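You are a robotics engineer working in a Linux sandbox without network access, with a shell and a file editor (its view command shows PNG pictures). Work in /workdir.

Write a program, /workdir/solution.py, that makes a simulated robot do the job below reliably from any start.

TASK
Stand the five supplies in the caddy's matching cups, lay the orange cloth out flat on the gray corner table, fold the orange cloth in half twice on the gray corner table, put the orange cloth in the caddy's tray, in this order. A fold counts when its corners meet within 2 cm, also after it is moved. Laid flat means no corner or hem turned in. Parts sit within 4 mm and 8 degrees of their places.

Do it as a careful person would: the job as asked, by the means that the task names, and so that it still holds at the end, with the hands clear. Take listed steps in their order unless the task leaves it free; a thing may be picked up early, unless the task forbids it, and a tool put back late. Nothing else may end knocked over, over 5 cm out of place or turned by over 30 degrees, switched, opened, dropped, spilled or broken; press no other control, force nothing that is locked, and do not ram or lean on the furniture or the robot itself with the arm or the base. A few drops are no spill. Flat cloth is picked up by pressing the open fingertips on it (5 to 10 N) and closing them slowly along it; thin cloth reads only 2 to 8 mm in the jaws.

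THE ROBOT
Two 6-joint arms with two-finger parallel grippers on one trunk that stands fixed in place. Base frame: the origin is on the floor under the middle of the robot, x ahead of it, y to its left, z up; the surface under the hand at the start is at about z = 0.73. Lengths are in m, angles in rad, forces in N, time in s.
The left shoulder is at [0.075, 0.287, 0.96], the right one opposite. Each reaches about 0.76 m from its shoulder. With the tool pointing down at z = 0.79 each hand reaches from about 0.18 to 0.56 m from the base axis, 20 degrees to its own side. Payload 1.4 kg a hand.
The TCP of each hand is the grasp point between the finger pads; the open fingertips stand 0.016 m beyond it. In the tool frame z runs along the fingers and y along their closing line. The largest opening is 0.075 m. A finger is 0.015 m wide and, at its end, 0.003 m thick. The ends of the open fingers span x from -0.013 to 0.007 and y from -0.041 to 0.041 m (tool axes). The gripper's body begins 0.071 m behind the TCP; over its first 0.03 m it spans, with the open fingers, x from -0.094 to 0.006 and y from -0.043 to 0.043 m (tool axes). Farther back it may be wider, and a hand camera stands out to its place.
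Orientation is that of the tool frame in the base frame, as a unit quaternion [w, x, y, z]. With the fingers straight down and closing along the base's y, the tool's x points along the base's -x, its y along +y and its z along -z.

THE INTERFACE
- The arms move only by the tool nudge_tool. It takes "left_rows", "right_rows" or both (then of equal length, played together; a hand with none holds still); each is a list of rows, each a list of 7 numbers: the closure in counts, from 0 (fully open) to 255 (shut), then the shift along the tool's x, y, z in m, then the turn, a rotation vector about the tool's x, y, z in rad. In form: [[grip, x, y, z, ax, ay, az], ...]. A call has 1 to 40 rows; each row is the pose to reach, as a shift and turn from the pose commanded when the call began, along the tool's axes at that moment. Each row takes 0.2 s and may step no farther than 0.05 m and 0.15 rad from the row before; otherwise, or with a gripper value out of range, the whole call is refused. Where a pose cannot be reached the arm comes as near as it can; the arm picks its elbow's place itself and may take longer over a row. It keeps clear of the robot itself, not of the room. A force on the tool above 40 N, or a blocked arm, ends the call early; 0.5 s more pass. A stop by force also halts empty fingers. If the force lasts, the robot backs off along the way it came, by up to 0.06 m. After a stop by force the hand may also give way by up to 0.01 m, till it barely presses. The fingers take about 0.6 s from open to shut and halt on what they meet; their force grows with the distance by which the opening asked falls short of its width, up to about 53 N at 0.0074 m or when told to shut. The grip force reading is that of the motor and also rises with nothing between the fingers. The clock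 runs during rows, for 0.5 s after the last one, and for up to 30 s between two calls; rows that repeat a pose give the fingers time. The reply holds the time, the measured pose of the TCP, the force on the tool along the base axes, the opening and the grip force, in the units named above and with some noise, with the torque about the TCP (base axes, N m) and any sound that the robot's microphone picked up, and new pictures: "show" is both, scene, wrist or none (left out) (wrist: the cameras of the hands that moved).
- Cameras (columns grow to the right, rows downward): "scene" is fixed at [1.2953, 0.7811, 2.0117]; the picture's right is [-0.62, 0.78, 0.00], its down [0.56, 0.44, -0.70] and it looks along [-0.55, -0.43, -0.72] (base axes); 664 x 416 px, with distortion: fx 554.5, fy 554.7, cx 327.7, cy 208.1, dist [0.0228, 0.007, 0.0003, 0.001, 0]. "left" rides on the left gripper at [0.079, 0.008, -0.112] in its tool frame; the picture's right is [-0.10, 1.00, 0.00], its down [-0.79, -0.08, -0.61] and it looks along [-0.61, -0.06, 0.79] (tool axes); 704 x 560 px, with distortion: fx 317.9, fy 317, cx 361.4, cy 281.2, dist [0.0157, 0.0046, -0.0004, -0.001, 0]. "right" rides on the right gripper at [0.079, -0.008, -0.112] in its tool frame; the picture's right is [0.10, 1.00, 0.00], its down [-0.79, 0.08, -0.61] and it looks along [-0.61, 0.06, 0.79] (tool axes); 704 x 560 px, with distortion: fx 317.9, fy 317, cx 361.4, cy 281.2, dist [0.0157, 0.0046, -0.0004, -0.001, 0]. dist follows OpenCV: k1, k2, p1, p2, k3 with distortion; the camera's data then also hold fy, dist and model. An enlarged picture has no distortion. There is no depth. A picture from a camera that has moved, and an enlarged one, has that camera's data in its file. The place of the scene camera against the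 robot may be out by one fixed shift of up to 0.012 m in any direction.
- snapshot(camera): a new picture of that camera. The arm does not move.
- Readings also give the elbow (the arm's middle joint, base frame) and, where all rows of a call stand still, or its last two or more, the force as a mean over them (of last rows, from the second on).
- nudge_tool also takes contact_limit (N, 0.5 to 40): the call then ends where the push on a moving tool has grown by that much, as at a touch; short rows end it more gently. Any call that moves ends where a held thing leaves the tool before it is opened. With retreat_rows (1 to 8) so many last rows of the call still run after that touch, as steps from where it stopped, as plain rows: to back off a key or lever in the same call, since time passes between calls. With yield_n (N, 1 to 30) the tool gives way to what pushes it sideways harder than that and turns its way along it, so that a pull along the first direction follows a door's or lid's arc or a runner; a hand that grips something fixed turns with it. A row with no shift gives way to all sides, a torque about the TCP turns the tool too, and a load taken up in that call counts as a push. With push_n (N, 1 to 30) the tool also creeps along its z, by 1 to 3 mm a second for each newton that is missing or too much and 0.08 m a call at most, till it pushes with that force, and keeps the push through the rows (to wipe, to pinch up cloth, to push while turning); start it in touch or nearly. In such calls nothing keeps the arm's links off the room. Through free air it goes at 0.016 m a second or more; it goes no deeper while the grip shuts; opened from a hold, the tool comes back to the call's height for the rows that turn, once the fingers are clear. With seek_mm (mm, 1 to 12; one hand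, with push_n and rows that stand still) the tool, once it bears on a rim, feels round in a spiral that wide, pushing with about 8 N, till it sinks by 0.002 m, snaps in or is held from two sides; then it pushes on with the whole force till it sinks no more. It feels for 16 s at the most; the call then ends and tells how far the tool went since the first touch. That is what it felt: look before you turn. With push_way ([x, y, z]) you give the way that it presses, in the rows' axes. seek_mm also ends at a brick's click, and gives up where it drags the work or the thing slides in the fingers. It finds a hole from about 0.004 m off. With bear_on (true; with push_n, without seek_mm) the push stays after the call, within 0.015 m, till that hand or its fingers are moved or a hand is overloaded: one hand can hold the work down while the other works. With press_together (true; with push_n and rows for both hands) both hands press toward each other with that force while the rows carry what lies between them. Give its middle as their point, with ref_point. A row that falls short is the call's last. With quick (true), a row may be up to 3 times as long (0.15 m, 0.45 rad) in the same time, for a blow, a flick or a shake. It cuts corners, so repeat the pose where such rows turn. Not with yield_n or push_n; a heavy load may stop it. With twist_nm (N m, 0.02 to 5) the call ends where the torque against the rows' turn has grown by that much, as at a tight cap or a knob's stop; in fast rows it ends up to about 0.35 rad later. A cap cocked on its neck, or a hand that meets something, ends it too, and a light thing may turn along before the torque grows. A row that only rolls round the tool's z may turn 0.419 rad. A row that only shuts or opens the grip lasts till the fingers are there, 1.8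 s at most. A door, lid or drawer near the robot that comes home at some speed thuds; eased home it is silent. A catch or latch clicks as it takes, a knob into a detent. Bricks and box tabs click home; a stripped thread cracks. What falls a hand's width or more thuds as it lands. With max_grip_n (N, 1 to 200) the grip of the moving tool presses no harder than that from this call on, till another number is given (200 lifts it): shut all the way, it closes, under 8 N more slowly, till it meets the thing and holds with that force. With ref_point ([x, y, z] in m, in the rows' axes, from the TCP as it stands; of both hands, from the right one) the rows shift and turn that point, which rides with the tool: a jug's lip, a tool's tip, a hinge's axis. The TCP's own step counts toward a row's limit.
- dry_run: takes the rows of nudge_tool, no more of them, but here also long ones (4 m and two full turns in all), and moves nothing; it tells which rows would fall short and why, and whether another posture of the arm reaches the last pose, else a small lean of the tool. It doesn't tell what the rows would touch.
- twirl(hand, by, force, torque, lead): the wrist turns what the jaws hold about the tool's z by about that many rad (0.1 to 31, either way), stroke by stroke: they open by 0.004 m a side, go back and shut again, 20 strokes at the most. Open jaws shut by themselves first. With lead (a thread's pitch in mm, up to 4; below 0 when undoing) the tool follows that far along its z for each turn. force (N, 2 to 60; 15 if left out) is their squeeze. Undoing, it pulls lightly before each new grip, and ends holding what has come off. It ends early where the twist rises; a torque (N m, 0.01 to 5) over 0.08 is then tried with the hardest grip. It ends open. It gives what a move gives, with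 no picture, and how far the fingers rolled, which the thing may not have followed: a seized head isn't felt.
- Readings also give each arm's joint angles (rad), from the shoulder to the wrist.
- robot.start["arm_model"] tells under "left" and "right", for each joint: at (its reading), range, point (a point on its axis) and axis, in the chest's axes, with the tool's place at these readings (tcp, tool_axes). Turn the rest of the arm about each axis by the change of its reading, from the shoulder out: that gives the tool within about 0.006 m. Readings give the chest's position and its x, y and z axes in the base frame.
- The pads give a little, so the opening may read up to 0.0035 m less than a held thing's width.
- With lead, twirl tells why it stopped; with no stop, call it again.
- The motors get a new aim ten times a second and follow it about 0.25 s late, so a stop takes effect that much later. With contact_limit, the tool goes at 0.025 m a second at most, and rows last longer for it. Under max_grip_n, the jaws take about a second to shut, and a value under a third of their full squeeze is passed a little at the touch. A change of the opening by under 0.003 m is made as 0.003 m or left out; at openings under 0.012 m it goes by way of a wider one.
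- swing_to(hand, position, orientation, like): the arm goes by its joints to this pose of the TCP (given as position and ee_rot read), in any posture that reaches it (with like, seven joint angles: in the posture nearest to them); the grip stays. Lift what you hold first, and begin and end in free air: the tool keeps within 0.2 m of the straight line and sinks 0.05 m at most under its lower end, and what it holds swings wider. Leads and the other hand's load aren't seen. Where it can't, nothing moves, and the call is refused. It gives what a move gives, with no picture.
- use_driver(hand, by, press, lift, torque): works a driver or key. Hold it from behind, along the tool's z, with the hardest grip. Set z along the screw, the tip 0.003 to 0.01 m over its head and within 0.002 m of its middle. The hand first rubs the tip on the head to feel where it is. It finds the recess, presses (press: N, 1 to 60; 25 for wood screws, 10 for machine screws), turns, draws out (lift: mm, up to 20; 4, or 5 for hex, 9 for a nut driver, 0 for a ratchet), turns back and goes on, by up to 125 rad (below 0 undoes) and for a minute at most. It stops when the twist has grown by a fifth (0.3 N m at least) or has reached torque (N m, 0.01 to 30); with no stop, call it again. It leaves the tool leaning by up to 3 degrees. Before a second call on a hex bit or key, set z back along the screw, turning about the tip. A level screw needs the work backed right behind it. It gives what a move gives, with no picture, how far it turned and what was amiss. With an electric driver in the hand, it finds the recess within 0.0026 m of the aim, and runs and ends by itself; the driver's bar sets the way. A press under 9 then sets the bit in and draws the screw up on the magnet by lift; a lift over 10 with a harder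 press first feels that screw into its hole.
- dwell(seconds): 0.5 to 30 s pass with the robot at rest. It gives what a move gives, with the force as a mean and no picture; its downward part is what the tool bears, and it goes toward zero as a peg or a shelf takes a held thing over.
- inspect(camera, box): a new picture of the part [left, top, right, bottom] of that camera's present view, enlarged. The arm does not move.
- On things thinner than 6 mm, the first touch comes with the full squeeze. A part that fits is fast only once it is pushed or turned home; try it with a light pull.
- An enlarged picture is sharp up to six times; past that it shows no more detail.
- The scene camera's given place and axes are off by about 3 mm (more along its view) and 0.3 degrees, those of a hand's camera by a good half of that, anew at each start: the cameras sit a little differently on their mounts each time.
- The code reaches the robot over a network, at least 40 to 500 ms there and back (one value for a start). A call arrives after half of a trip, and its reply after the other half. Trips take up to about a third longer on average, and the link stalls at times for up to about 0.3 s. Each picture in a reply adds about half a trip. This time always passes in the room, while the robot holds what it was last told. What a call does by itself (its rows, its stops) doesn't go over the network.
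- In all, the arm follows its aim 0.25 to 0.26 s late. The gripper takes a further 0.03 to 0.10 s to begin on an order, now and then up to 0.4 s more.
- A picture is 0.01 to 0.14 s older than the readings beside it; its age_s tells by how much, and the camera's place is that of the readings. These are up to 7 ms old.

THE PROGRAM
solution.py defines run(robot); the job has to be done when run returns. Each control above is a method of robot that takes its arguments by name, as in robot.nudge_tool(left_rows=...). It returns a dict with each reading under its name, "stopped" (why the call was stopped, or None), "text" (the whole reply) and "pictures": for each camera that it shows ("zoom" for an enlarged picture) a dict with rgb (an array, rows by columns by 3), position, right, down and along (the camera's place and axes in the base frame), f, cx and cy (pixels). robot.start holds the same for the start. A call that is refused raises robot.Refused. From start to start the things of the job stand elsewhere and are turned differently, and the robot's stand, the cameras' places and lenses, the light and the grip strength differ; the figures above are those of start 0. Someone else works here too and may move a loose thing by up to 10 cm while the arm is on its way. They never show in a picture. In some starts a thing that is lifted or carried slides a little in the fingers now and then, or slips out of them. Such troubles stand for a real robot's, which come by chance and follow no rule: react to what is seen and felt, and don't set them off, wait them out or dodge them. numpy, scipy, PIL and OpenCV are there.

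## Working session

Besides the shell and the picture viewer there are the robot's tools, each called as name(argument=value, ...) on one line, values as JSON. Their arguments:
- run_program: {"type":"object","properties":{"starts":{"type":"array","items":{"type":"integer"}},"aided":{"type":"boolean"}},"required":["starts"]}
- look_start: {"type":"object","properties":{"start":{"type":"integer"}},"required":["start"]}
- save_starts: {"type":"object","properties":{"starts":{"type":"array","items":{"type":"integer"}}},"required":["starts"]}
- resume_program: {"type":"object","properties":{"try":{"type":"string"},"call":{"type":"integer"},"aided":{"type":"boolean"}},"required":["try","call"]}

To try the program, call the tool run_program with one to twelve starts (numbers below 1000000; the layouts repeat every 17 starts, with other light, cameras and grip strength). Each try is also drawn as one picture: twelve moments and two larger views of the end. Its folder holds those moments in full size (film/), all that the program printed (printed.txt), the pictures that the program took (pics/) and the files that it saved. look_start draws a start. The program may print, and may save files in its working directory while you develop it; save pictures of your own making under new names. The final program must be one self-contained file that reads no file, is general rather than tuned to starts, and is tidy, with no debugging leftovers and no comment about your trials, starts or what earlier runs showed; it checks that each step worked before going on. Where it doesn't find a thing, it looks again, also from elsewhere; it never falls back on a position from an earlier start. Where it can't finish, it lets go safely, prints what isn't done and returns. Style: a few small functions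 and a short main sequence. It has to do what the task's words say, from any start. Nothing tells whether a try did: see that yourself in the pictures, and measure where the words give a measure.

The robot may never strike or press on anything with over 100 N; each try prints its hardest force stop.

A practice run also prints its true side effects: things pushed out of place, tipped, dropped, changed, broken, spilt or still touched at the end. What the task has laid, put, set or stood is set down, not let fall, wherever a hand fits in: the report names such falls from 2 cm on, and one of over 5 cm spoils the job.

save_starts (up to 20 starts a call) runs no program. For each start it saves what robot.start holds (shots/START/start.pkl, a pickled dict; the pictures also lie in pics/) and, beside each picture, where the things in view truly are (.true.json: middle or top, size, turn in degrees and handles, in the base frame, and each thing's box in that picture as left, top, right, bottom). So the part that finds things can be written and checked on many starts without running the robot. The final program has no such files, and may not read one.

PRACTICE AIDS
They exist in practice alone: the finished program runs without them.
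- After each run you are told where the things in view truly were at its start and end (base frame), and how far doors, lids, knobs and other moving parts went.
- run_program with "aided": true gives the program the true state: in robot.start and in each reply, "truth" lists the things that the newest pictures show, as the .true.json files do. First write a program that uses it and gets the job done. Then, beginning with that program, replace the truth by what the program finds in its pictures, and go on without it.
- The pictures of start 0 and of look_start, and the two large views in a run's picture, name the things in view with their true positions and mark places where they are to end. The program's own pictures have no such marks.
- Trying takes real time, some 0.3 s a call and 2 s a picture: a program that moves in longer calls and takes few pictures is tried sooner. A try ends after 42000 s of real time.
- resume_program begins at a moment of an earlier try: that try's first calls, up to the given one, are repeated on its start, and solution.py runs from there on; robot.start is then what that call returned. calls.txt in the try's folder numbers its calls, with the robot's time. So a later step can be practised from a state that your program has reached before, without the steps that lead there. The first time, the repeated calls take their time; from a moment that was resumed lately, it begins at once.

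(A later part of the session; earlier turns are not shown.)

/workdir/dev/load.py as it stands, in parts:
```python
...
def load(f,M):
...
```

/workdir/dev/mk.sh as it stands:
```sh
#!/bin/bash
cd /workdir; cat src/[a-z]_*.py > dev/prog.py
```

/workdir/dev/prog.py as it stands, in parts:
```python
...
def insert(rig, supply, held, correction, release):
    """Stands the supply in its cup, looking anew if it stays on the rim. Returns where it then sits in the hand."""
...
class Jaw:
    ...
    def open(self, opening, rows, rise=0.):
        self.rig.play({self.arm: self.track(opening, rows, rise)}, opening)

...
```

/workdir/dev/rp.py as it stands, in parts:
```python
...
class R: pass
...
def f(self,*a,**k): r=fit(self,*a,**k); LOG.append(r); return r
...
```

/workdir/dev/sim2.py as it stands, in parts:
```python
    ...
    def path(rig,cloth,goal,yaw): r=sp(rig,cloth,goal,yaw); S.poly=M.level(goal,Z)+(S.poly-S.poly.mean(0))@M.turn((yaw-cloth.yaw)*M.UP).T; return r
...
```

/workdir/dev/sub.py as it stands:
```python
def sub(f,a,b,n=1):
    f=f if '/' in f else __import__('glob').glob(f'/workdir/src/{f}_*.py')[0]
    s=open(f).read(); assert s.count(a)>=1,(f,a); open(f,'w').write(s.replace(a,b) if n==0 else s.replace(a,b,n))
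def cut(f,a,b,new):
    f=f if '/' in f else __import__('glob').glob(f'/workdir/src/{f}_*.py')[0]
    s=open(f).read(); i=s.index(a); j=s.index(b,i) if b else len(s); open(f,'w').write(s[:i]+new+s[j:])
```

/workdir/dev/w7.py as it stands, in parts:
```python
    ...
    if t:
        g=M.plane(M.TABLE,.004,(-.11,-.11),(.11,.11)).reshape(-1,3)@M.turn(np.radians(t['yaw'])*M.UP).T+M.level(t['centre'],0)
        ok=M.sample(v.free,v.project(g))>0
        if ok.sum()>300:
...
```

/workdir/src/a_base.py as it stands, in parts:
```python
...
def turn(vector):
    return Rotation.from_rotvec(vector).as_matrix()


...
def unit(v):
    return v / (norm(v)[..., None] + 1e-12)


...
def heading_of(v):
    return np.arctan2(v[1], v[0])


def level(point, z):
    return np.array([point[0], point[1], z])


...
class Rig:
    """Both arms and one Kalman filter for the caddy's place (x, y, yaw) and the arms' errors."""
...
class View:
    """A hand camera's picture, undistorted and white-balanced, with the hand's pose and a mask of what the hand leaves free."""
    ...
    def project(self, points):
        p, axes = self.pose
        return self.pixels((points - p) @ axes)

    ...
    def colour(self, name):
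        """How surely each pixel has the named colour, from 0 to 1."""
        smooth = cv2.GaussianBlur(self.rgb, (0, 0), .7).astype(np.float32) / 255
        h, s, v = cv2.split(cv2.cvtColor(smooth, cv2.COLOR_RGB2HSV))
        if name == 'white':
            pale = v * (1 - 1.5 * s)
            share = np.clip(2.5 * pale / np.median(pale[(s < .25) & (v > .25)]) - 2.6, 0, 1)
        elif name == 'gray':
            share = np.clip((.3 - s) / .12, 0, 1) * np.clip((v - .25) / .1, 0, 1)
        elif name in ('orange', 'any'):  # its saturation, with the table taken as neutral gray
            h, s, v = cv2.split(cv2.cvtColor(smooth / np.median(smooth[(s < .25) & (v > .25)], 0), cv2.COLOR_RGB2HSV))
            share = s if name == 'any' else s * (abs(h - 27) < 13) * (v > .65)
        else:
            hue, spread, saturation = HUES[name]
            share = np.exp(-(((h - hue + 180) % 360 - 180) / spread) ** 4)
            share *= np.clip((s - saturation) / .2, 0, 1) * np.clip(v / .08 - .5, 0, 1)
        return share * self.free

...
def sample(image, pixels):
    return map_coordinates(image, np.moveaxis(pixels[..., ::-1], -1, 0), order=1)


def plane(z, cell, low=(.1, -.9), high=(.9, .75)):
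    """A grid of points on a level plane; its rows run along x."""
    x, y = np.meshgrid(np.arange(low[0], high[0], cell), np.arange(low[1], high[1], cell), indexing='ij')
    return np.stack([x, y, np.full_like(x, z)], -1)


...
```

View /workdir/dev/s1.png

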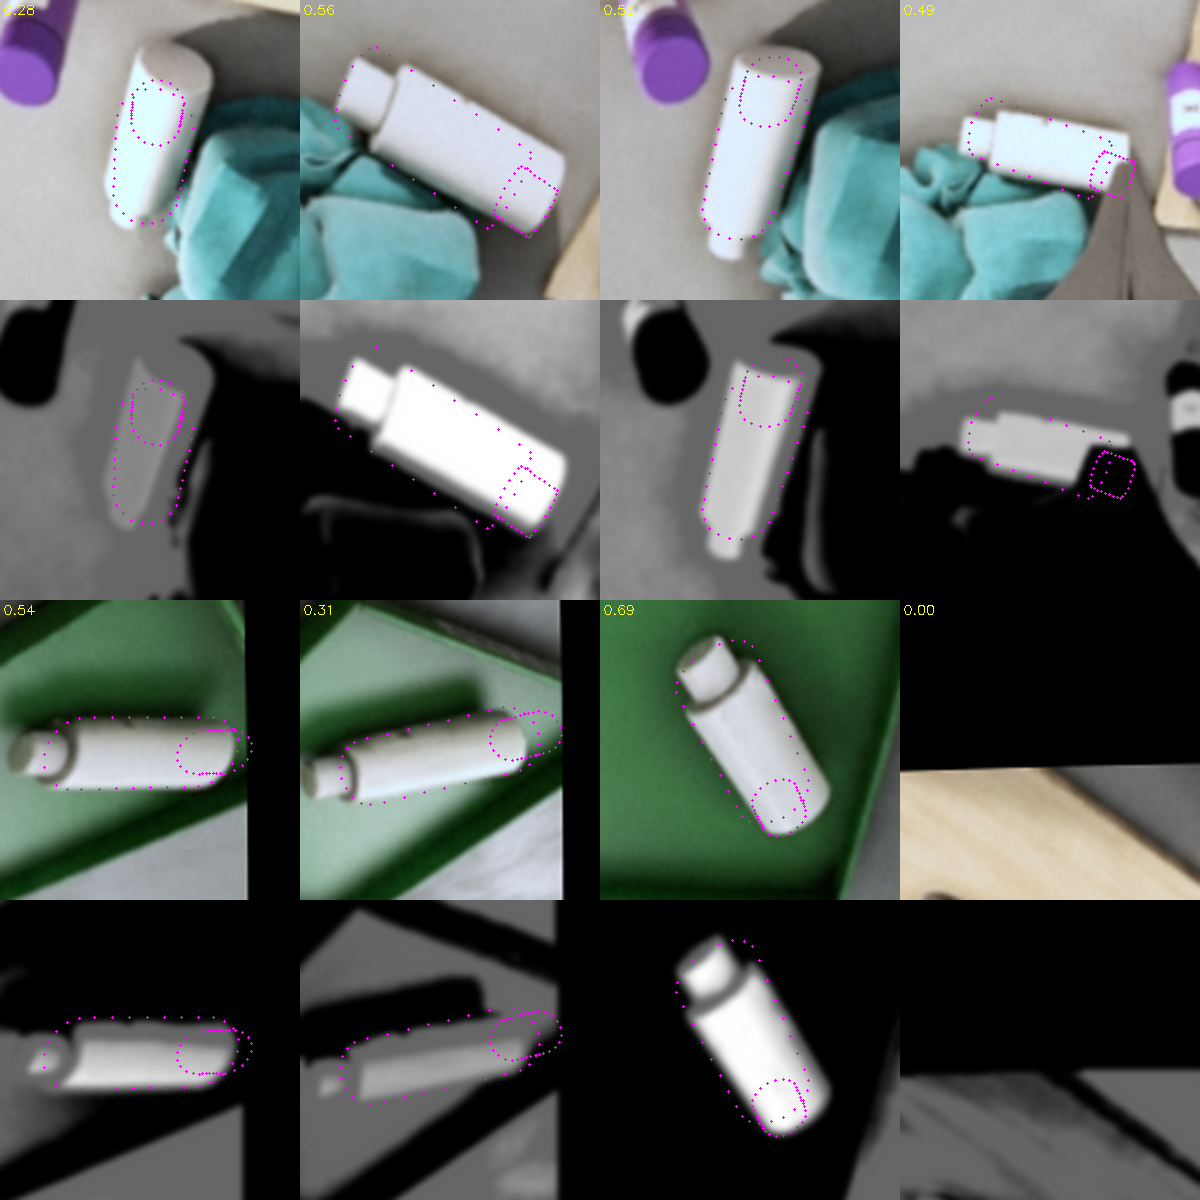

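```bash
cd /workdir/dev; python - <<'E'
from sub import *
sub('/workdir/dev/w7.py',"""    if t:
        g=M.plane(M.TABLE,.004,(-.11,-.11),(.11,.11)).reshape(-1,3)@M.turn(np.radians(t['yaw'])*M.UP).T""","""    if t and 'own_corners' in t:
        C=np.array(t['own_corners']); t['centre']=C.mean(0)
        g=M.plane(M.TABLE,.004,(-.11,-.11),(.11,.11)).reshape(-1,3)@M.turn(M.heading_of(C[1]-C[0])*M.UP).T""")
E
python w7.py
```

```text
77 [(0.0, '5040'), (0.01, '5037'), (0.93, '5017'), (0.94, '15'), (0.94, '5051'), (0.95, '5047'), (0.96, '2'), (0.96, '5000')] 0.0
[0.41, 0.51, 0.52, 0.53, 0.54, 0.61, 0.61, 0.63, 0.66, 0.66, 0.68, 0.68, 0.68, 0.7, 0.72, 0.72, 0.72, 0.73, 0.73, 0.75, 0.75, 0.76, 0.76, 0.77, 0.78, 0.79, 0.8, 0.8, 0.8, 0.81, 0.81, 0.81, 0.82, 0.82, 0.82, 0.84, 0.84, 0.84, 0.85, 0.86, 0.86, 0.87, 0.88, 0.9, 0.94, 0.95, 0.96, 0.98, 0.99, 0.99, 0.99, 1.0, 1.01, 1.03, 1.09, 1.09]
```

View /workdir/dev/s1.png

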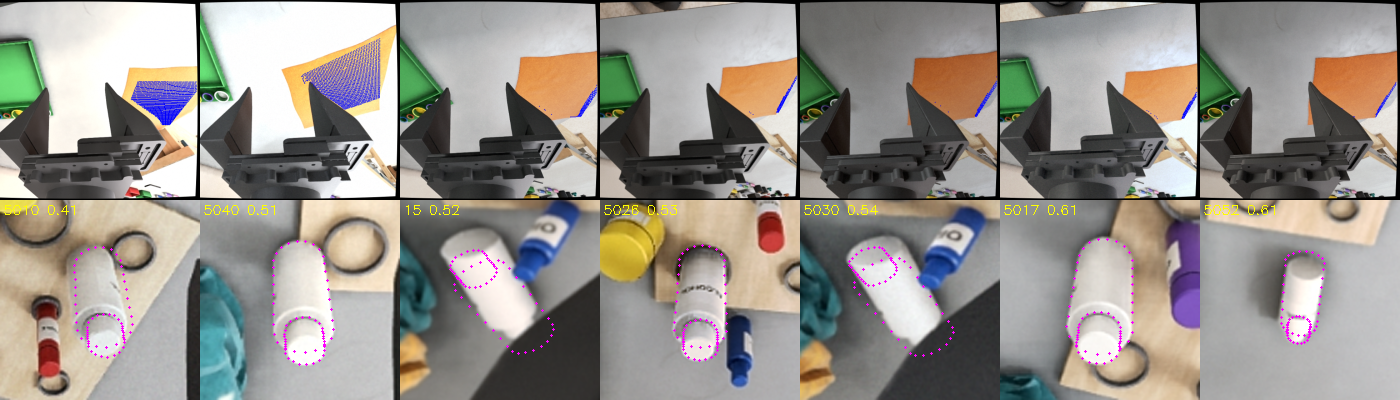

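```bash
cd /workdir/dev; cat > w8.py <<'E'
from rp import *
rows=[]
for d in sorted(glob.glob('/workdir/shots/*')):
    st=pickle.load(open(d+'/start.pkl','rb')); r=R(); r.start=st; rig=M.Rig(r); name=d.split('/')[-1]
    t=next(t for t in json.load(open(f'{d}/pics/000_left.true.json'))['things'] if t['name']=='orange cloth')
    v=M.View(rig.left,st['pictures']['left']); C=np.array(t['own_corners'])
    g=M.plane(M.TABLE,.004,(-.09,-.09),(.09,.09)).reshape(-1,3)@M.turn(M.heading_of(C[1]-C[0])*M.UP).T+M.level(C.mean(0),0); g=g[M.sample(v.free,v.project(g))>0]
    sm=cv2.GaussianBlur(v.rgb,(0,0),.7).astype(np.float32)/255; h,s,val=cv2.split(cv2.cvtColor(sm,cv2.COLOR_RGB2HSV)); med=np.median(sm[(s<.25)&(val>.25)],0)
    h,s,val=cv2.split(cv2.cvtColor(sm/med,cv2.COLOR_RGB2HSV)); px=v.project(g); f=lambda im:M.sample(im,px)
    vr=M.View(rig.right,st['pictures']['right']); sr=vr.rgb/255; 
    rows.append([int(name),med[1]*255,*np.percentile(f(h),[10,90]),np.median(f(s)),np.percentile(f(s)-(.1+.45*M.unit(v.eye-g)[:,2]),10),np.median(f(val)),*[np.median(f(sm[...,k]))*255 for k in range(3)],np.median(sr[...,1][(sr.min(2)>.75*sr.max(2))&(sr.max(2)>.25)])*255])
A=np.array(rows); A=A[np.argsort(-A[:,1])]; print(A[:14]); print(A[-4:]); print(np.percentile(A,[0,5,50,95,100],0))
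E
python w8.py; grep -n "orange\|'any'" ../src/[fg]_*.py | cut -c1-200
```

```text
[[5037.    250.     41.69   48.35    0.51    0.03    1.02  254.11  221.72  124.32  158.  ]
 [5040.    237.     45.2    51.11    0.36   -0.06    1.04  254.68  230.03  152.3   192.  ]
 [5001.    206.     30.94   32.43    0.52    0.07    1.23  254.12  191.15  120.08  177.  ]
 [   3.    194.     28.24   30.39    0.54    0.09    1.22  237.6   172.42  107.79  160.  ]
 [5018.    191.     27.86   29.37    0.59    0.14    1.31  251.65  173.32  102.66  175.  ]
 [5023.    191.     28.39   29.7     0.55    0.14    1.25  240.49  171.    105.44  193.  ]
 [   7.    188.     27.43   29.5     0.58    0.16    1.35  254.56  176.6   105.34  156.  ]
 [5052.    187.     28.21   29.61    0.55    0.12    1.27  239.2   170.27  104.    184.  ]
 [5055.    187.     27.49   28.89    0.62    0.17    1.28  239.85  160.52   90.04  136.  ]
 [5017.    186.     26.06   28.32    0.53    0.14    1.22  226.39  160.01  105.07  174.  ]
 [  16.    184.     28.57   29.83    0.52    0.11    1.29  242.62  174.34  110.02  152.  ]
 [5016.    183.     30.83   32.21    0.5     0.06    1.24  228.02  174.12  112.51  153.  ]
 [5000.    180.     28.31   30.58    0.5     0.07    1.22  220.56  163.    107.41  180.  ]
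 [5013.    179.     28.62   30.      0.45    0.07    1.29  232.76  178.02  124.    159.  ]]
[[5050.    129.     21.9    23.06    0.64    0.22    1.45  188.05  112.04   66.65  128.  ]
 [5036.    127.     23.6    24.9     0.64    0.24    1.35  171.87  106.07   60.72  139.  ]
 [5057.    124.     24.28   25.81    0.62    0.21    1.33  165.89  104.78   61.32  155.  ]
 [  10.    122.     23.     24.27    0.65    0.23    1.47  180.71  108.94   62.02  117.  ]]
[[   0.    122.     21.9    23.05    0.36   -0.06    1.02  165.89  103.98   54.01  117.  ]
 [   3.8   129.8    22.59   24.17    0.5     0.07    1.22  180.93  110.44   62.5   127.8 ]
 [5021.    165.     26.76   28.52    0.59    0.16    1.32  217.    147.34   87.33  157.  ]
 [5055.2   191.6    30.86   32.5     0.66    0.23    1.47  252.14  176.88  114.03  186.6 ]
 [5059.    250.     45.2    51.11    0.7     0.25    1.6   254.68  230.03  152.3   193.  ]]
```

```bash
cd /workdir/dev; cat > w9.py <<'E'
import glob,cv2,numpy as np,os
out=[]
for d in sorted(glob.glob('/workdir/runs/04*')+glob.glob('/workdir/runs/039*')):
    for side in 'left','right':
        fs=sorted(glob.glob(f'{d}/pics/*_{side}.png')); fs=fs[:3]+fs[3::max(1,len(fs)//14)]; b=[]
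        for f in fs:
            im=cv2.imread(f)[:300:6,::6].astype(np.float32); m=(im.min(2)>.72*im.max(2))&(im.max(2)>64); b.append(np.median(im[...,1][m]) if m.any() else 0)
        if b: out.append((np.median(b),os.path.basename(d),side,np.array(b).astype(int)))
out.sort(key=lambda o:-o[0]); print(len(out))
for o in out[:6]+sorted(out,key=lambda o:-o[3].max()+o[0])[:5]+out[-2:]: print(*o[1:3],*o[3])
E
time python w9.py
```

```text
180
046_start661 left 217 195 208 199 195 195 184 200 188 203 229 213 224 213 207 208 217
039_start350 left 194 193 183 174 197 184 205 188 184 193 235 218 206 211 222 231 227 231 210
041_start603 left 191 196 206 164 206 196 205 202 199 212 223 209 208 208 203 208 204 204
042_start630 left 180 172 190 184 213 211 219 198 205 211 198 201 202 180 185 206 192 213 208
042_start623 right 196 179 184 223 199 208 198 230 197 198 145 210 209 217 166 179 120 121 198 212
042_start628 left 182 163 190 186 177 200 200 187 198 204 216 208 219 206 187 205 198 202 178
041_start608 right 215 157 168 179 175 163 139 166 175 159 116 147 151 174 100 94 156 162 160 185
043_start638 right 155 176 166 178 183 161 143 161 138 187 128 141 165 180 140 138 130 127 165 213
044_start643 right 190 127 145 162 140 140 138 161 144 137 105 108 159 161 116 102 100 99 138 152
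045_start643 right 190 126 145 162 141 140 134 139 152 141 103 95 144 151 115 101 104 93 142 153
041_start603 right 160 163 187 213 183 186 155 172 164 184 129 155 188 182 140 136 137 131 169 187
044_start635 right 118 122 120 115 109 111 107 125 115 106 76 80 127 127 80 81 84 92 128 133
046_start654 right 95 92 95 95 93 85 97 94 86 90 99 109 92 101 101 92 89 91 91 95 96 94
real	0m49.607s
user	0m42.507s
sys	0m4.124s
```

```bash
cd /workdir; cat src/f_touch.py src/g_fold.py
```

```text
# ---------------------------------------------------------------- sliding, pinching and clamping the cloth

HELD, PRESSING = .001, .03  # the least opening with cloth in the jaws, and the opening for pressing on it


def fingertip(pose):
    return pose[0] + pose[1] @ [np.clip(-.05 * pose[1][2, 0] - .004, -.013, .005), 0, FINGERTIP]


def tip_at(point, axes, height=0.):
    """The pose that has the fingertips so far above this point of the table."""
    return level(point, TABLE + height) - fingertip((0, axes)), axes


def workable(room, arm, pose, margin):
    """Whether the arm reaches the pose, clear of the things on the table and of the robot's own platform."""
    x, _, z = (pose[0] + np.array([CAMERA, [0, 0, -.15]]) @ pose[1].T).T
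    return ((x > .202) | (z > .9)).all() and room.gap(pose, TABLE - .007) > .01 and arm.reaches(pose, margin)


def stance(room, arm, point, heading, tilt, height=0., twists=(.45,)):
    """The workable pose with the fingertips over the point, with as little more twist and tilt as may be."""
    options = sorted(itertools.product(np.arange(-8, 9) * .15, np.arange(0, .86 + 1.5 * height - tilt, .07)),
                     key=lambda option: abs(option[0]) + .8 * option[1])
    for twist in twists:
        for swing, more in options:
            pose = tip_at(point, hand_axes(heading + swing, tilt + more), height)
            if abs(swing) < twist + .01 and workable(room, arm, pose, .1):
                return pose
    raise Failed('the cloth is out of reach')


def press_on(rig, arm, pose, force):
    """Presses the open fingertips on the cloth at this pose. Returns the options that keep up the push in a move."""
    arm.opening = PRESSING
    rig.move({arm: arm.route(raised(pose, .025), TABLE + .13)}, step=.04)
    rig.settle({arm: raised(pose, .01)}, .004, 2)
    rig.move({arm: [pose]}, step=.004)
    pressing = dict(push_n=force, push_way=(-UP @ arm.pose[1]).tolist())
    rig.play({arm: [arm.reading] * 4}, **pressing)
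    return pressing


def slide_path(rig, cloth, middle, yaw):
    """The left hand's poses that drag the cloth to this place, from a spot where friction also turns it aright."""
    arm, room, shift, spin = rig.left, Room(rig, PRESSING), level(middle - cloth.middle, 0), yaw - cloth.yaw
    pull, offsets = turn(-spin / 2 * UP) @ unit(shift), cloth.inner - cloth.middle
    aside = np.clip(norm(cloth.points - cloth.middle).mean() ** 2 * spin / norm(shift), -.1, .1)
    for less, lead in (1, .07), (1, 0), (.6, 0), (.3, -.05), (0, .1):
        offset = offsets[np.argmin(abs(offsets @ np.cross(pull, UP) - less * aside) + .3 * abs(offsets @ pull - lead))]
        heading, path = heading_of(cloth.middle + offset + shift / 2 - arm.shoulder) - spin / 2, []
        with contextlib.suppress(Failed):
            for share in np.linspace(0, 1 + .008 / norm(shift), 5):
                chord = share * np.sinc(share * spin / 2 / np.pi) / np.sinc(spin / 2 / np.pi) * turn((share - 1) * spin / 2 * UP) @ shift
                path.append(stance(room, arm, cloth.middle + chord + turn(share * spin * UP) @ offset, heading + share * spin, 0))
            return path
    raise Failed('the cloth is out of reach')


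def slide(rig, middle, yaw):
    """Drags the cloth to this place under the left hand's fingertips, and looks where it has come to lie."""
    arm, path = rig.left, slide_path(rig, rig.cloth, middle, yaw)
    pressing = press_on(rig, arm, path[0], 5)
    rig.move({arm: [raised(pose, fingertip(arm.pose)[2] - TABLE) for pose in path[1:]]}, step=.012, **pressing)
    rig.move({arm: [raised(arm.pose, .03), arm.leaned(raised(arm.pose, .1))]}, step=.02)
    see_cloth(rig, middle)


def swivel(rig, pivot, yaw):
    """Turns the cloth about a point so far from its middle by pulling at the other side, which keeps the layers together."""
    cloth = rig.cloth
    slide(rig, cloth.middle + pivot - turn((yaw - cloth.yaw) * UP) @ pivot, yaw)


def bring(rig, middle, yaw, within):
    """Slides the cloth till it lies within so much of this place, along x and y."""
    for _ in range(3):
        off, askew = abs(rig.cloth.middle - middle)[:2], abs(rig.cloth.yaw - yaw)
        if (off > within).any() or askew > .22 and norm(off) > .01:
            slide(rig, middle, yaw)


def pinch(rig, arm, spot, axes, opening, force):
    """Presses the open fingertips on the spot and closes them slowly along the cloth."""
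    arm.opening = opening
    rig.move({arm: [tip_at(spot, axes, height) for height in (.035, .018)]}, step=.02)
    rig.settle({arm: tip_at(spot, axes, .014)}, .0025)
    rig.settle({arm: tip_at(spot, axes, .008)}, .002, 2)
    rig.move({arm: [tip_at(spot, axes)]}, step=.004)
    for _ in range(3):
        rig.press(arm, force)
        if not rig.set_fingers([arm], 0, max_grip_n=25)['stopped']:
            rig.press(arm, -force)
            break
        arm.opening = max(arm.width - .004, 0)
    squeeze(rig, arm)


def squeeze(rig, arm):
    rig.set_fingers([arm], 0, 2, max_grip_n=200)
    if arm.width < HELD:
        raise Failed('the fingers missed the cloth')


class Jaw:
    """A hand used like tongs, with the finger on this side of the tool's y axis (1 or -1) underneath the cloth."""
    SLOPE = .45

    def __init__(self, rig, arm, side, firmness=.3):
        self.rig, self.arm, self.side = rig, arm, side
        self.options = sorted(itertools.product(np.arange(-13, 14) * .07, (0, .15, .3, -.2), (0, -.1, .1, -.2, .2, -.3, .3)),
                              key=lambda o: abs(o[0]) + firmness * (abs(o[1]) + abs(o[2])))

    def finger(self, opening):
        return np.array([.005, self.side * (max(opening, .003) / 2 + .003), FINGERTIP])

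    @property
    def tip(self):
        return self.arm.pose[0] + self.arm.pose[1] @ self.finger(self.arm.width)

    def at(self, point, height, axes):
        """The pose with the lower fingertip so far above the point."""
        return level(point, TABLE + height) - axes @ self.finger(self.arm.opening), axes

    def axes(self, heading, slope, swing=0., roll=0.):
        """The jaws' plane falls by `slope` toward `heading`; the fingers are swung within it and rolled about themselves."""
        plane_axes = turn(heading * UP) @ turn([0, slope, 0]) @ turn(self.side * swing * UP)
        return plane_axes @ [[0, 0, 1], [-self.side, 0, 0], [0, -self.side, 0]] @ turn(roll * UP)

    def pose(self, point, height, heading, slope, swing=0., roll=0.):
        """The workable pose there that is nearest to the one asked for."""
        room = Room(self.rig, self.arm.opening + .005)
        for steeper, less, aside in self.options:
            pose = self.at(point, height, self.axes(heading + aside, slope + steeper, swing * (1 - less), roll))
            if min(slope, .5) <= slope + steeper <= max(slope, 1.65) and workable(room, self.arm, pose, .05):
                return pose
        raise Failed('the cloth is out of reach')

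    def move(self, poses, step):
        self.rig.move({self.arm: poses}, step=step)

    def touch_down(self, pose):
        """Sets the lower fingertip on the table with a light push."""
        self.move([raised(pose, .018)], .017)
        self.rig.settle({self.arm: raised(pose, .014)}, .003, 3)
        self.move([pose], .004)
        self.rig.press(self.arm, 2)

    def track(self, opening, rows, rise=0.):
        """The readings that keep the lower fingertip in place, or let it rise, while the fingers go to the opening."""
        tip, axes = self.tip, self.arm.pose[1]
        steps = np.linspace((self.arm.width, 0), (opening, rise), rows + 1)[1:]
        return self.arm.readings_for([(tip + up * UP - axes @ self.finger(width), axes) for width, up in steps])

    def open(self, opening, rows, rise=0.):
        self.rig.play({self.arm: self.track(opening, rows, rise)}, opening)

    def shut(self, rise=0.):
        self.rig.play({self.arm: self.track(.016, 5, rise)}, .016)
        self.rig.set_fingers([self.arm], 0, max_grip_n=25)
        squeeze(self.rig, self.arm)


def scoop(jaw, nose, heading, depth, spot):
    """Clamps a folded edge: the lower fingertip waits on the table before the edge's `nose`, and the left hand,
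    pressing on `spot`, slides the cloth `depth` far up the finger, which points toward `heading`."""
    rig, right, left, ahead = jaw.rig, jaw.arm, jaw.rig.left, way(heading)
    right.opening = .05
    waiting = jaw.pose(nose - .019 * ahead, 0, min(heading, 1.4) if jaw.side > 0 else heading, jaw.SLOPE)
    pushing = stance(Room(rig, .05), left, spot, heading + np.pi, .5, .002, (.3, .75))
    jaw.move(right.route(raised(waiting, .05), TABLE + .17), .045)
    jaw.touch_down(waiting)
    pressing = press_on(rig, left, pushing, 4)
    goal = fingertip(left.pose) @ ahead - gap_before(rig.look(right), jaw.tip, ahead, jaw.side) - depth
    for lag in .004, 0, 0:  # only the first push loses way to friction
        short = fingertip(left.pose) @ ahead - goal
        if short > .0015:
            rig.move({left: [(left.pose[0] - (short + lag) * ahead, left.pose[1])]}, step=.005, **pressing)
    rig.press(right, -2)
    jaw.move([(right.pose[0] + .016 * UP - .002 * ahead, right.pose[1])], .005)  # lifting the edge evens out its layers
    jaw.shut()
    rig.move({left: [raised(left.pose, .02), (left.pose[0] + .03 * ahead + .05 * UP, left.pose[1])]}, step=.02)


def set_free(rig):
    """Lowers whatever the hands hold till it rests, lets go and takes them away."""
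    holding_arms = [arm for arm in rig.arms if arm.opening == 0 and arm.width > HELD]
    if holding_arms:
        rig.move({arm: [arm.leaned(tip_at(fingertip(arm.pose), arm.pose[1], .02))] for arm in holding_arms}, step=.01, contact_limit=12)
    for arm in holding_arms:
        rig.set_fingers([arm], min(arm.width + .025, FULL_OPENING), 3)
    rig.move({arm: [arm.leaned((arm.pose[0] - .04 * arm.pose[1][:, 2], arm.pose[1]))] for arm in rig.arms}, step=.01)
    park(rig, *rig.arms)


# ---------------------------------------------------------------- folding the cloth and putting it away

AHEAD, ASIDE = way(0), way(np.pi / 2)
TRAY = np.array([0, -.035, 0])


def folding_place(rig):
    """Where the flat cloth lies for the first fold: well on the table and just clear of the caddy."""
    origin, axes = rig.caddy
    caddy_left = (origin + box((-PLATE[0], PLATE[0]), (-PLATE[1], PLATE[1]), [0]) @ axes.T)[:, 1].max()
    return np.array([.4, max(caddy_left + .195, .22), TABLE])


def move_together(jaws, stops, step):
    jaws[0].rig.move({jaw.arm: list(poses) for jaw, poses in zip(jaws, zip(*stops))}, step=step)


class FirstFold:
    """Both hands pinch up the ends of the middle line, let the halves hang, and trail them down toward the robot."""
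    TILT, HANG = .3, .178
    TRAIL = (.166, .158), (.108, .125), (.063, .075), (.018, .028), (0, .01)  # the fingertips' distance from the end, and height

    def __init__(self, rig):
        self.rig, self.jaws = rig, [Jaw(rig, arm, 1, 3) for arm in (rig.right, rig.left)]
        self.end = folding_place(rig) + [-.015, .005, 0]

    def __call__(self):
        bring(self.rig, folding_place(self.rig), -.15, .03)
        park(self.rig, self.rig.left)
        self.take()
        self.lay()
        self.let_go()

    def take(self):
        """One hand pinches after the other, so that the second finds the pleat that the first has raised."""
        rig, cloth, room = self.rig, self.rig.cloth, Room(self.rig, .05)
        hems, aside, grips, hovers = cloth.corners[[[0, 1], [3, 2]]], np.cross(UP, cloth.ahead), [], []
        for jaw, hem, out in zip(self.jaws, hems, (-aside, aside)):
            over = lambda point, height: stance(room, jaw.arm, point, heading_of(aside), self.TILT, height, (0, .15, .45, 1.2))
            spot, jaw.arm.opening = hem.mean(0) - .018 * out, .04
            grips.append(over(spot, 0)[1])
            hovers.append([over(spot - .08 * grips[-1][:, 2], height) for height in (.19, .07)])
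        move_together(self.jaws, zip(*hovers), .04)
        hems[1] += np.outer([.012, -.012], cloth.ahead)  # the first pinch draws these corners in
        self.pleat(rig.right, hems[0], -aside, grips[0], .04, 8)
        self.pleat(rig.left, hems[1], aside, grips[1], .046, 6)
        self.swings = [np.arcsin(-axes[2, 0]) for axes in grips]

    def pleat(self, arm, hem, out, axes, opening, force):
        """Pinches just inside the middle of the hem; a pleat that comes out lopsided is spread and pinched anew."""
        rig, along, lead = self.rig, unit(hem[1] - hem[0]), .0005
        for _ in range(3):
            middle = hem_middle(rig.look(arm), hem, out)
            pinch(rig, arm, middle + lead * along - .018 * out, axes, opening, force)
            ends = hem_ends(rig.look(arm), middle + np.outer([-.135, .135], along), out)
            near, far = (0, 0) if ends is None else norm((ends - fingertip(arm.pose))[:, :2])
            if abs(far - near) < .011 or max(near, far) < .14:  # a wrinkle may shorten one half, but lengthens none
                return
            rig.press(arm, force)
            rig.set_fingers([arm], opening, 8)
            rig.press(arm, -force)
            rig.move({arm: [raised(arm.pose, .02), arm.leaned(tip_at(middle - .04 * axes[:, 2], axes, .07))]}, step=.02)
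            lead += .003 * np.sign(far - near)
        raise Failed('the cloth was not pinched at its middle')

    def lay(self):
        right, left = (fingertip(jaw.arm.pose) for jaw in self.jaws)
        middle, yaw, half = (right + left) / 2, heading_of(left - right) - np.pi / 2, norm((left - right)[:2]) / 2 - .0005
        start = self.end + self.HANG * AHEAD

        def poses(point, height, heading, slope):
            return [jaw.pose(point + sign * half * way(heading + np.pi / 2), height, heading, slope, swing)
                    for jaw, sign, swing in zip(self.jaws, (-1, 1), self.swings)]

        lifting = [poses(middle, .09, yaw, 1.48)]
        lifting += [poses(middle + t * (start - middle), self.HANG, (1 - t) * yaw, 1.31 - .35 * t) for t in (0, .33, .67, 1, 1)]
        laying = [poses(self.end + left * AHEAD, height, 0, min(.7 + 2 * left, .96)) for left, height in self.TRAIL]
        move_together(self.jaws, lifting, .025)
        move_together(self.jaws, laying, .015)
        self.rig.settle({jaw.arm: pose for jaw, pose in zip(self.jaws, poses(self.end, .004, 0, .7))}, .004, 1)

    def let_go(self):
        rig, tips = self.rig, [jaw.tip for jaw in self.jaws]
        rig.play({jaw.arm: jaw.track(.024, 3) for jaw in self.jaws}, .024)
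        rig.move({jaw.arm: [jaw.arm.leaned(jaw.at(tip - .025 * AHEAD, tip[2] - TABLE + .0075, jaw.arm.pose[1]))]
                  for jaw, tip in zip(self.jaws, tips)}, step=.005)
        rig.move({arm: [arm.leaned((arm.pose[0] + up * UP, turn(pitch * ASIDE) @ arm.pose[1])) for up, pitch in ((.02, 0), (.11, .3))]
                  for arm in rig.arms}, step=.03)
        park(rig, *rig.arms)


class SecondFold:
    """The strip is laid lengthwise with its folded edge on the right. The right hand lifts its near end by that edge,
    the left one slips a finger under the end and clamps it by the hems, and both turn it over onto the far end."""
    PLACE, INSET, DEPTH, OVERHANG = np.array([.532, .29, TABLE]), .037, .033, .022
    SWING, PITCH, LANE, LEAD, BITE, LOW = .38, 1.69, .3, .028, .014, .025
    LANDING = np.array([[.008, .0105, 0],  # how much farther than it lies in the jaws the corner falls from the fingertip,
                        [-.044, .005, 0],  # how that changes with the strip's skew,
                        [-.22, .42, 0]])  # and with the slack between the hands

    def __init__(self, rig):
        self.rig, self.jaws = rig, [Jaw(rig, rig.right, 1), Jaw(rig, rig.left, -1)]
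        self.right, self.left = self.jaws

    def __call__(self):
        self.line_up()
        strip = self.rig.cloth
        self.yaw = heading_of(strip.ahead)
        nose = strip.corners[0] + self.INSET * strip.ahead
        scoop(self.right, nose, self.yaw + np.pi / 2, self.BITE, nose + .008 * strip.ahead + .11 * np.cross(UP, strip.ahead))
        self.clamp()
        self.turn_over()
        self.let_go()

    def line_up(self):
        """Turns the strip by pulling its left end toward the robot, then shifts it."""
        strip = self.rig.cloth
        if strip.size[0] < strip.size[1]:
            swivel(self.rig, -.079 * way(strip.yaw + np.pi / 2), 1.5)
        bring(self.rig, self.PLACE, 0, (.02, .025))
        if not self.rig.cloth.folded(1) or self.rig.cloth.size[0] < self.rig.cloth.size[1]:
            raise Failed('the strip did not turn')
        park(self.rig, self.rig.left)

    def clamp(self):
        rig, right, left, ahead, aside = self.rig, self.right, self.left, way(self.yaw), way(self.yaw + np.pi / 2)
        lifted = right.pose(right.tip - .006 * aside, .05, 1.4, .6, roll=.15)
        right.move([lifted], .01)
        rig.settle({rig.right: lifted}, .003, 2)
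        rig.left.opening, held = .065, right.tip
        left.move([left.pose(held - .06 * ahead + .1 * aside, .1, self.yaw, 1.22, .7),
                   left.pose(held - .065 * ahead + .06 * aside, .04, self.yaw, .84, .7)], .04)
        corner = corner_in(rig.look(rig.left), held - .045 * ahead + .11 * aside, aside - ahead)
        if corner is None:
            raise Failed('the near corner was not seen')
        self.yaw = heading_of(corner - held) - np.pi / 2 - np.arcsin(self.INSET / norm((corner - held)[:2]))
        ahead, aside = way(self.yaw), way(self.yaw + np.pi / 2)
        gate = held - (self.INSET + .015) * ahead + .029 * aside
        left.touch_down(left.pose(gate, 0, self.yaw, .7, .79))
        height = left.tip[2] - TABLE + .008  # pushed along the table, the finger would jam
        rig.press(rig.left, -2)

        def thread(point, swing, step):
            pose = left.pose(point, height, self.yaw, .7, swing)
            if rig.move({rig.left: [pose]}, step=step):
                raise Failed('the finger caught under the cloth')
            return {rig.left: pose}

        rig.settle(thread(gate, .79, .01))
        thread(gate + (self.DEPTH + .011) * ahead, .79, .006)
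        for overhang, swing in (.055, .5), (self.OVERHANG, self.SWING):
            seen = corner_in(rig.look(rig.left), corner, aside - ahead)
            corner = corner if seen is None else seen
            target = thread(corner + self.DEPTH * ahead - overhang * aside, swing, .008)
        rig.settle(target, .004, 1)
        self.flap = np.array([(left.tip - corner) @ ahead, (corner - left.tip) @ aside, 0])
        left.shut(.012)
        self.span = (right.tip - left.tip) @ turn(self.yaw * UP)

    def poses(self, point, height, pitch, roll, slope, yaw=0., floor=.022):
        """Both hands' poses with the left fingertip over the point and the end of the strip rolled over so far."""
        offset = self.span[0] * (np.cos(roll) * way(yaw) - np.sin(roll) * UP) + self.LEAD * roll / np.pi * way(yaw)
        span = norm(self.span) + np.interp(roll, (1.6, 2.8), (.003, -.018))  # a stretched hem would make the arms spring apart
        offset -= np.sqrt(span ** 2 - offset @ offset) * way(yaw + np.pi / 2)
        return (self.right.pose(point + offset, max(height + offset[2], floor), 1.4, slope, roll=roll),
                self.left.pose(point, height, yaw, pitch, self.SWING))

    def aim(self):
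        """Where the left fingertip belongs, by the far corner as it now lies."""
        view, slack = self.rig.look(self.rig.left), np.clip(self.span[1] + .097, -.015, .02)
        seen = corner_in(view, self.far, AHEAD + ASIDE)
        if seen is not None:
            self.far, self.skew = seen, skew_at(view, seen)
        return self.far - self.flap - [1, self.skew, slack] @ self.LANDING

    def turn_over(self):
        """Draws the strip toward the robot, which straightens it and brings its far end in reach, then folds it over."""
        lane = lambda x: np.array([x, self.LANE, TABLE])
        drawn = self.poses(lane(.237), .092, 1.43, 1.05, .44)
        move_together(self.jaws, [self.poses(self.left.tip - .02 * AHEAD, .06, .96, .44, .58, self.yaw),
                                  self.poses(lane(.3), .08, 1.22, .79, .49), drawn, drawn,
                                  self.poses(lane(.298), .103, 1.57, 1.66, .44)], .02)
        self.far, self.skew = lane(.467) + self.flap[1] * ASIDE, .12
        end = self.aim()
        move_together(self.jaws, [self.poses(end - .085 * AHEAD, .085, self.PITCH, 2.36, .56),
                                  self.poses(end - .052 * AHEAD, .05, self.PITCH, 2.88, .73)], .015)
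        for short in .028, .008:  # set down short and drawn forward, the cloth keeps no slack under the fingers
            down = self.poses(self.aim() - short * AHEAD, self.LOW, self.PITCH, np.pi, .84, floor=.035)
            move_together(self.jaws, [down], .008)
            self.rig.settle({jaw.arm: pose for jaw, pose in zip(self.jaws, down)}, .005, 1)

    def let_go(self):
        """The right hand slips out first; the left one then sets its corner on the far one and lets it fall forward."""
        rig, right, left = self.rig, self.rig.right, self.rig.left
        Jaw(rig, right, -1).open(.022, 3)
        rig.move({right: [(right.pose[0] - .04 * right.pose[1][:, 2], right.pose[1])]}, step=.007)
        rig.move({right: [right.leaned(raised(right.pose, .1))]}, step=.04)
        for _ in range(3):
            off = np.maximum(level(self.aim() - self.left.tip, 0), [0, -1, 0])
            if norm(off) < .003:
                break
            self.left.move([(left.pose[0] + off, left.pose[1])], .01)
        self.left.open(.06, 6, .008)
        self.left.move([raised(left.pose, .03), left.leaned(raised(left.pose, .1))], .02)
        park(rig, *rig.arms)


class Stowing:
    """The right hand clamps the packet by its right edge and trails it low over the tray's left wall."""
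    PLACE, YAW, DEPTH, HEIGHT = np.array([.37, .285, TABLE]), -.42, .006, .05

    def __init__(self, rig):
        self.rig, self.jaw = rig, Jaw(rig, rig.right, -1)

    def __call__(self):
        bring(self.rig, self.PLACE, self.YAW, .03)
        park(self.rig, self.rig.left)
        packet = self.rig.cloth
        heading, aside = heading_of(packet.ahead) + np.pi / 2, np.cross(UP, packet.ahead)
        across = packet.points[abs((packet.points - packet.middle) @ packet.ahead) < .02] @ aside
        half = packet.middle @ aside - across.min()
        scoop(self.jaw, packet.middle - .009 * packet.ahead - half * aside, heading, self.DEPTH, packet.middle + .035 * aside)
        park(self.rig, self.rig.left)
        self.carry(heading, half)
        self.let_go()

    def carry(self, heading, half):
        jaw, (origin, axes), start = self.jaw, self.rig.caddy, self.jaw.tip
        self.back = -axes[:, 0]
        end, final = origin + axes @ (TRAY + [half - .003, -.014, 0]), heading_of(self.back)
        at = lambda back, height, slope: jaw.pose(end + back * self.back, height, final, slope)
        halfway = jaw.pose((start + end + .19 * self.back) / 2, self.HEIGHT, (heading + final) / 2, .75)
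        paths = ([jaw.pose(start, self.HEIGHT, heading, .65)], [halfway, at(.19, self.HEIGHT, .85)], [at(.09, self.HEIGHT, .9)],
                 [at(.03, .035, 1), at(0, .014, 1.05)])
        for path, step in zip(paths, (.012, .02, .015, .012)):
            jaw.move(path, step)
            self.rig.settle({jaw.arm: path[-1]}, .005, 1)

    def let_go(self):
        jaw, tip, axes = self.jaw, self.jaw.tip, self.jaw.arm.pose[1]
        out = lambda back, up: jaw.at(tip - back * self.back, tip[2] - TABLE + up, axes)
        jaw.open(.04, 4)
        jaw.move([out(.025, .006), out(.045, .018)], .006)
        jaw.move([out(.05, .04), jaw.arm.leaned(out(.05, .15))], .02)


def lay_flat(rig):
    """Draws the cloth wholly onto the table."""
    see_cloth(rig, (.5, .33))
    slide(rig, folding_place(rig), -.15)
    if not rig.cloth.folded(0):
        raise Failed('the cloth does not lie flat')


def fold(rig, how, times):
    """Makes one fold, and tries again as long as the cloth has kept its shape."""
    for _ in range(3):
        try:
            how(rig)()
        except Failed:
            set_free(rig)
        if see_cloth(rig, rig.cloth.middle).folded(times):
            return
        if not rig.cloth.folded(times - 1):
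            break
    raise Failed('the fold did not come out right')


def fold_once(rig):
    fold(rig, FirstFold, 1)


def fold_again(rig):
    fold(rig, SecondFold, 2)


def put_in_tray(rig):
    swivel(rig, -.068 * way(rig.cloth.yaw + .2), Stowing.YAW + np.pi / 2)
    for _ in range(3):
        view_caddy(rig)
        try:
            Stowing(rig)()
        except Failed:
            set_free(rig)
        packet, (origin, axes) = Outline(view_caddy(rig), TABLE + FLOOR + .01), rig.caddy
        off = abs((packet.middle - origin) @ axes - TRAY)[:2].max() if packet.found else np.inf
        if off < .04:
            return
        park(rig, rig.right)
        if off < .2 or not see_cloth(rig, rig.cloth.middle).folded(2):
            break
    raise Failed('the cloth does not lie in the tray')
```

```bash
cd /workdir; python - <<'E'
import sys; sys.path.insert(0,'dev'); from sub import *
sub('a',"""            h, s, v = cv2.split(cv2.cvtColor(smooth / np.median""","""            red, green, blue = cv2.split(smooth)
            glaring = (red > .97) & (blue > .45 * green)  # there the red is cut off and has to be restored
            smooth[glaring, 0] = np.maximum(red, 2.1 * green - 1.1 * blue)[glaring]
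            h, s, v = cv2.split(cv2.cvtColor(smooth / np.median""")
E
sh dev/mk.sh; cd dev; python w7.py | head -1; cd ..; ls runs/046_start657/pics/*.png | tail -14 | tr '\n' ' '; python - <<'E'
import cv2,numpy as np,glob
T=[]
for n in 657,652:
    fs=sorted(glob.glob(f'runs/046_start{n}/pics/*t.png'))[-12:]
    for f in fs:
        im=cv2.imread(f); h,s,v=cv2.split(cv2.cvtColor(im,cv2.COLOR_BGR2HSV)); m=np.uint8((h>8)&(h<19)&(s>110)&(v>110)); m=cv2.morphologyEx(m,cv2.MORPH_OPEN,np.ones((9,9)))
        k,l,st,c=cv2.connectedComponentsWithStats(m)
        if k<2: continue
        i=1+st[1:,4].argmax(); r=max(st[i,2:4])//2+20; x,y=st[i,0]+st[i,2]//2,st[i,1]+st[i,3]//2
        t=cv2.resize(cv2.copyMakeBorder(im,400,400,400,400,0)[y+400-r:y+400+r,x+400-r:x+400+r],(260,260),interpolation=cv2.INTER_CUBIC); cv2.putText(t,f'{n} '+f.split('/')[-1][:5],(3,14),0,.5,(0,255,255)); T.append(t)
    while len(T)%6: T.append(T[0]*0)
cv2.imwrite('dev/s1.png',np.vstack([np.hstack(T[i:i+6]) for i in range(0,len(T),6)]))
E
```

```text
77 [(0.93, '5017'), (0.94, '15'), (0.94, '5051'), (0.95, '5047'), (0.96, '2'), (0.96, '5000'), (0.96, '5013'), (0.96, '5030')] 0.0
runs/046_start657/pics/476_left.png runs/046_start657/pics/478_left.png runs/046_start657/pics/482_left.png runs/046_start657/pics/487_left.png runs/046_start657/pics/489_left.png runs/046_start657/pics/491_left.png runs/046_start657/pics/497_left.png runs/046_start657/pics/507_left.png runs/046_start657/pics/510_left.png runs/046_start657/pics/513_right.png runs/046_start657/pics/516_right.png runs/046_start657/pics/530_right.png runs/046_start657/pics/554_right.png runs/046_start657/pics/557_right.png 
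```

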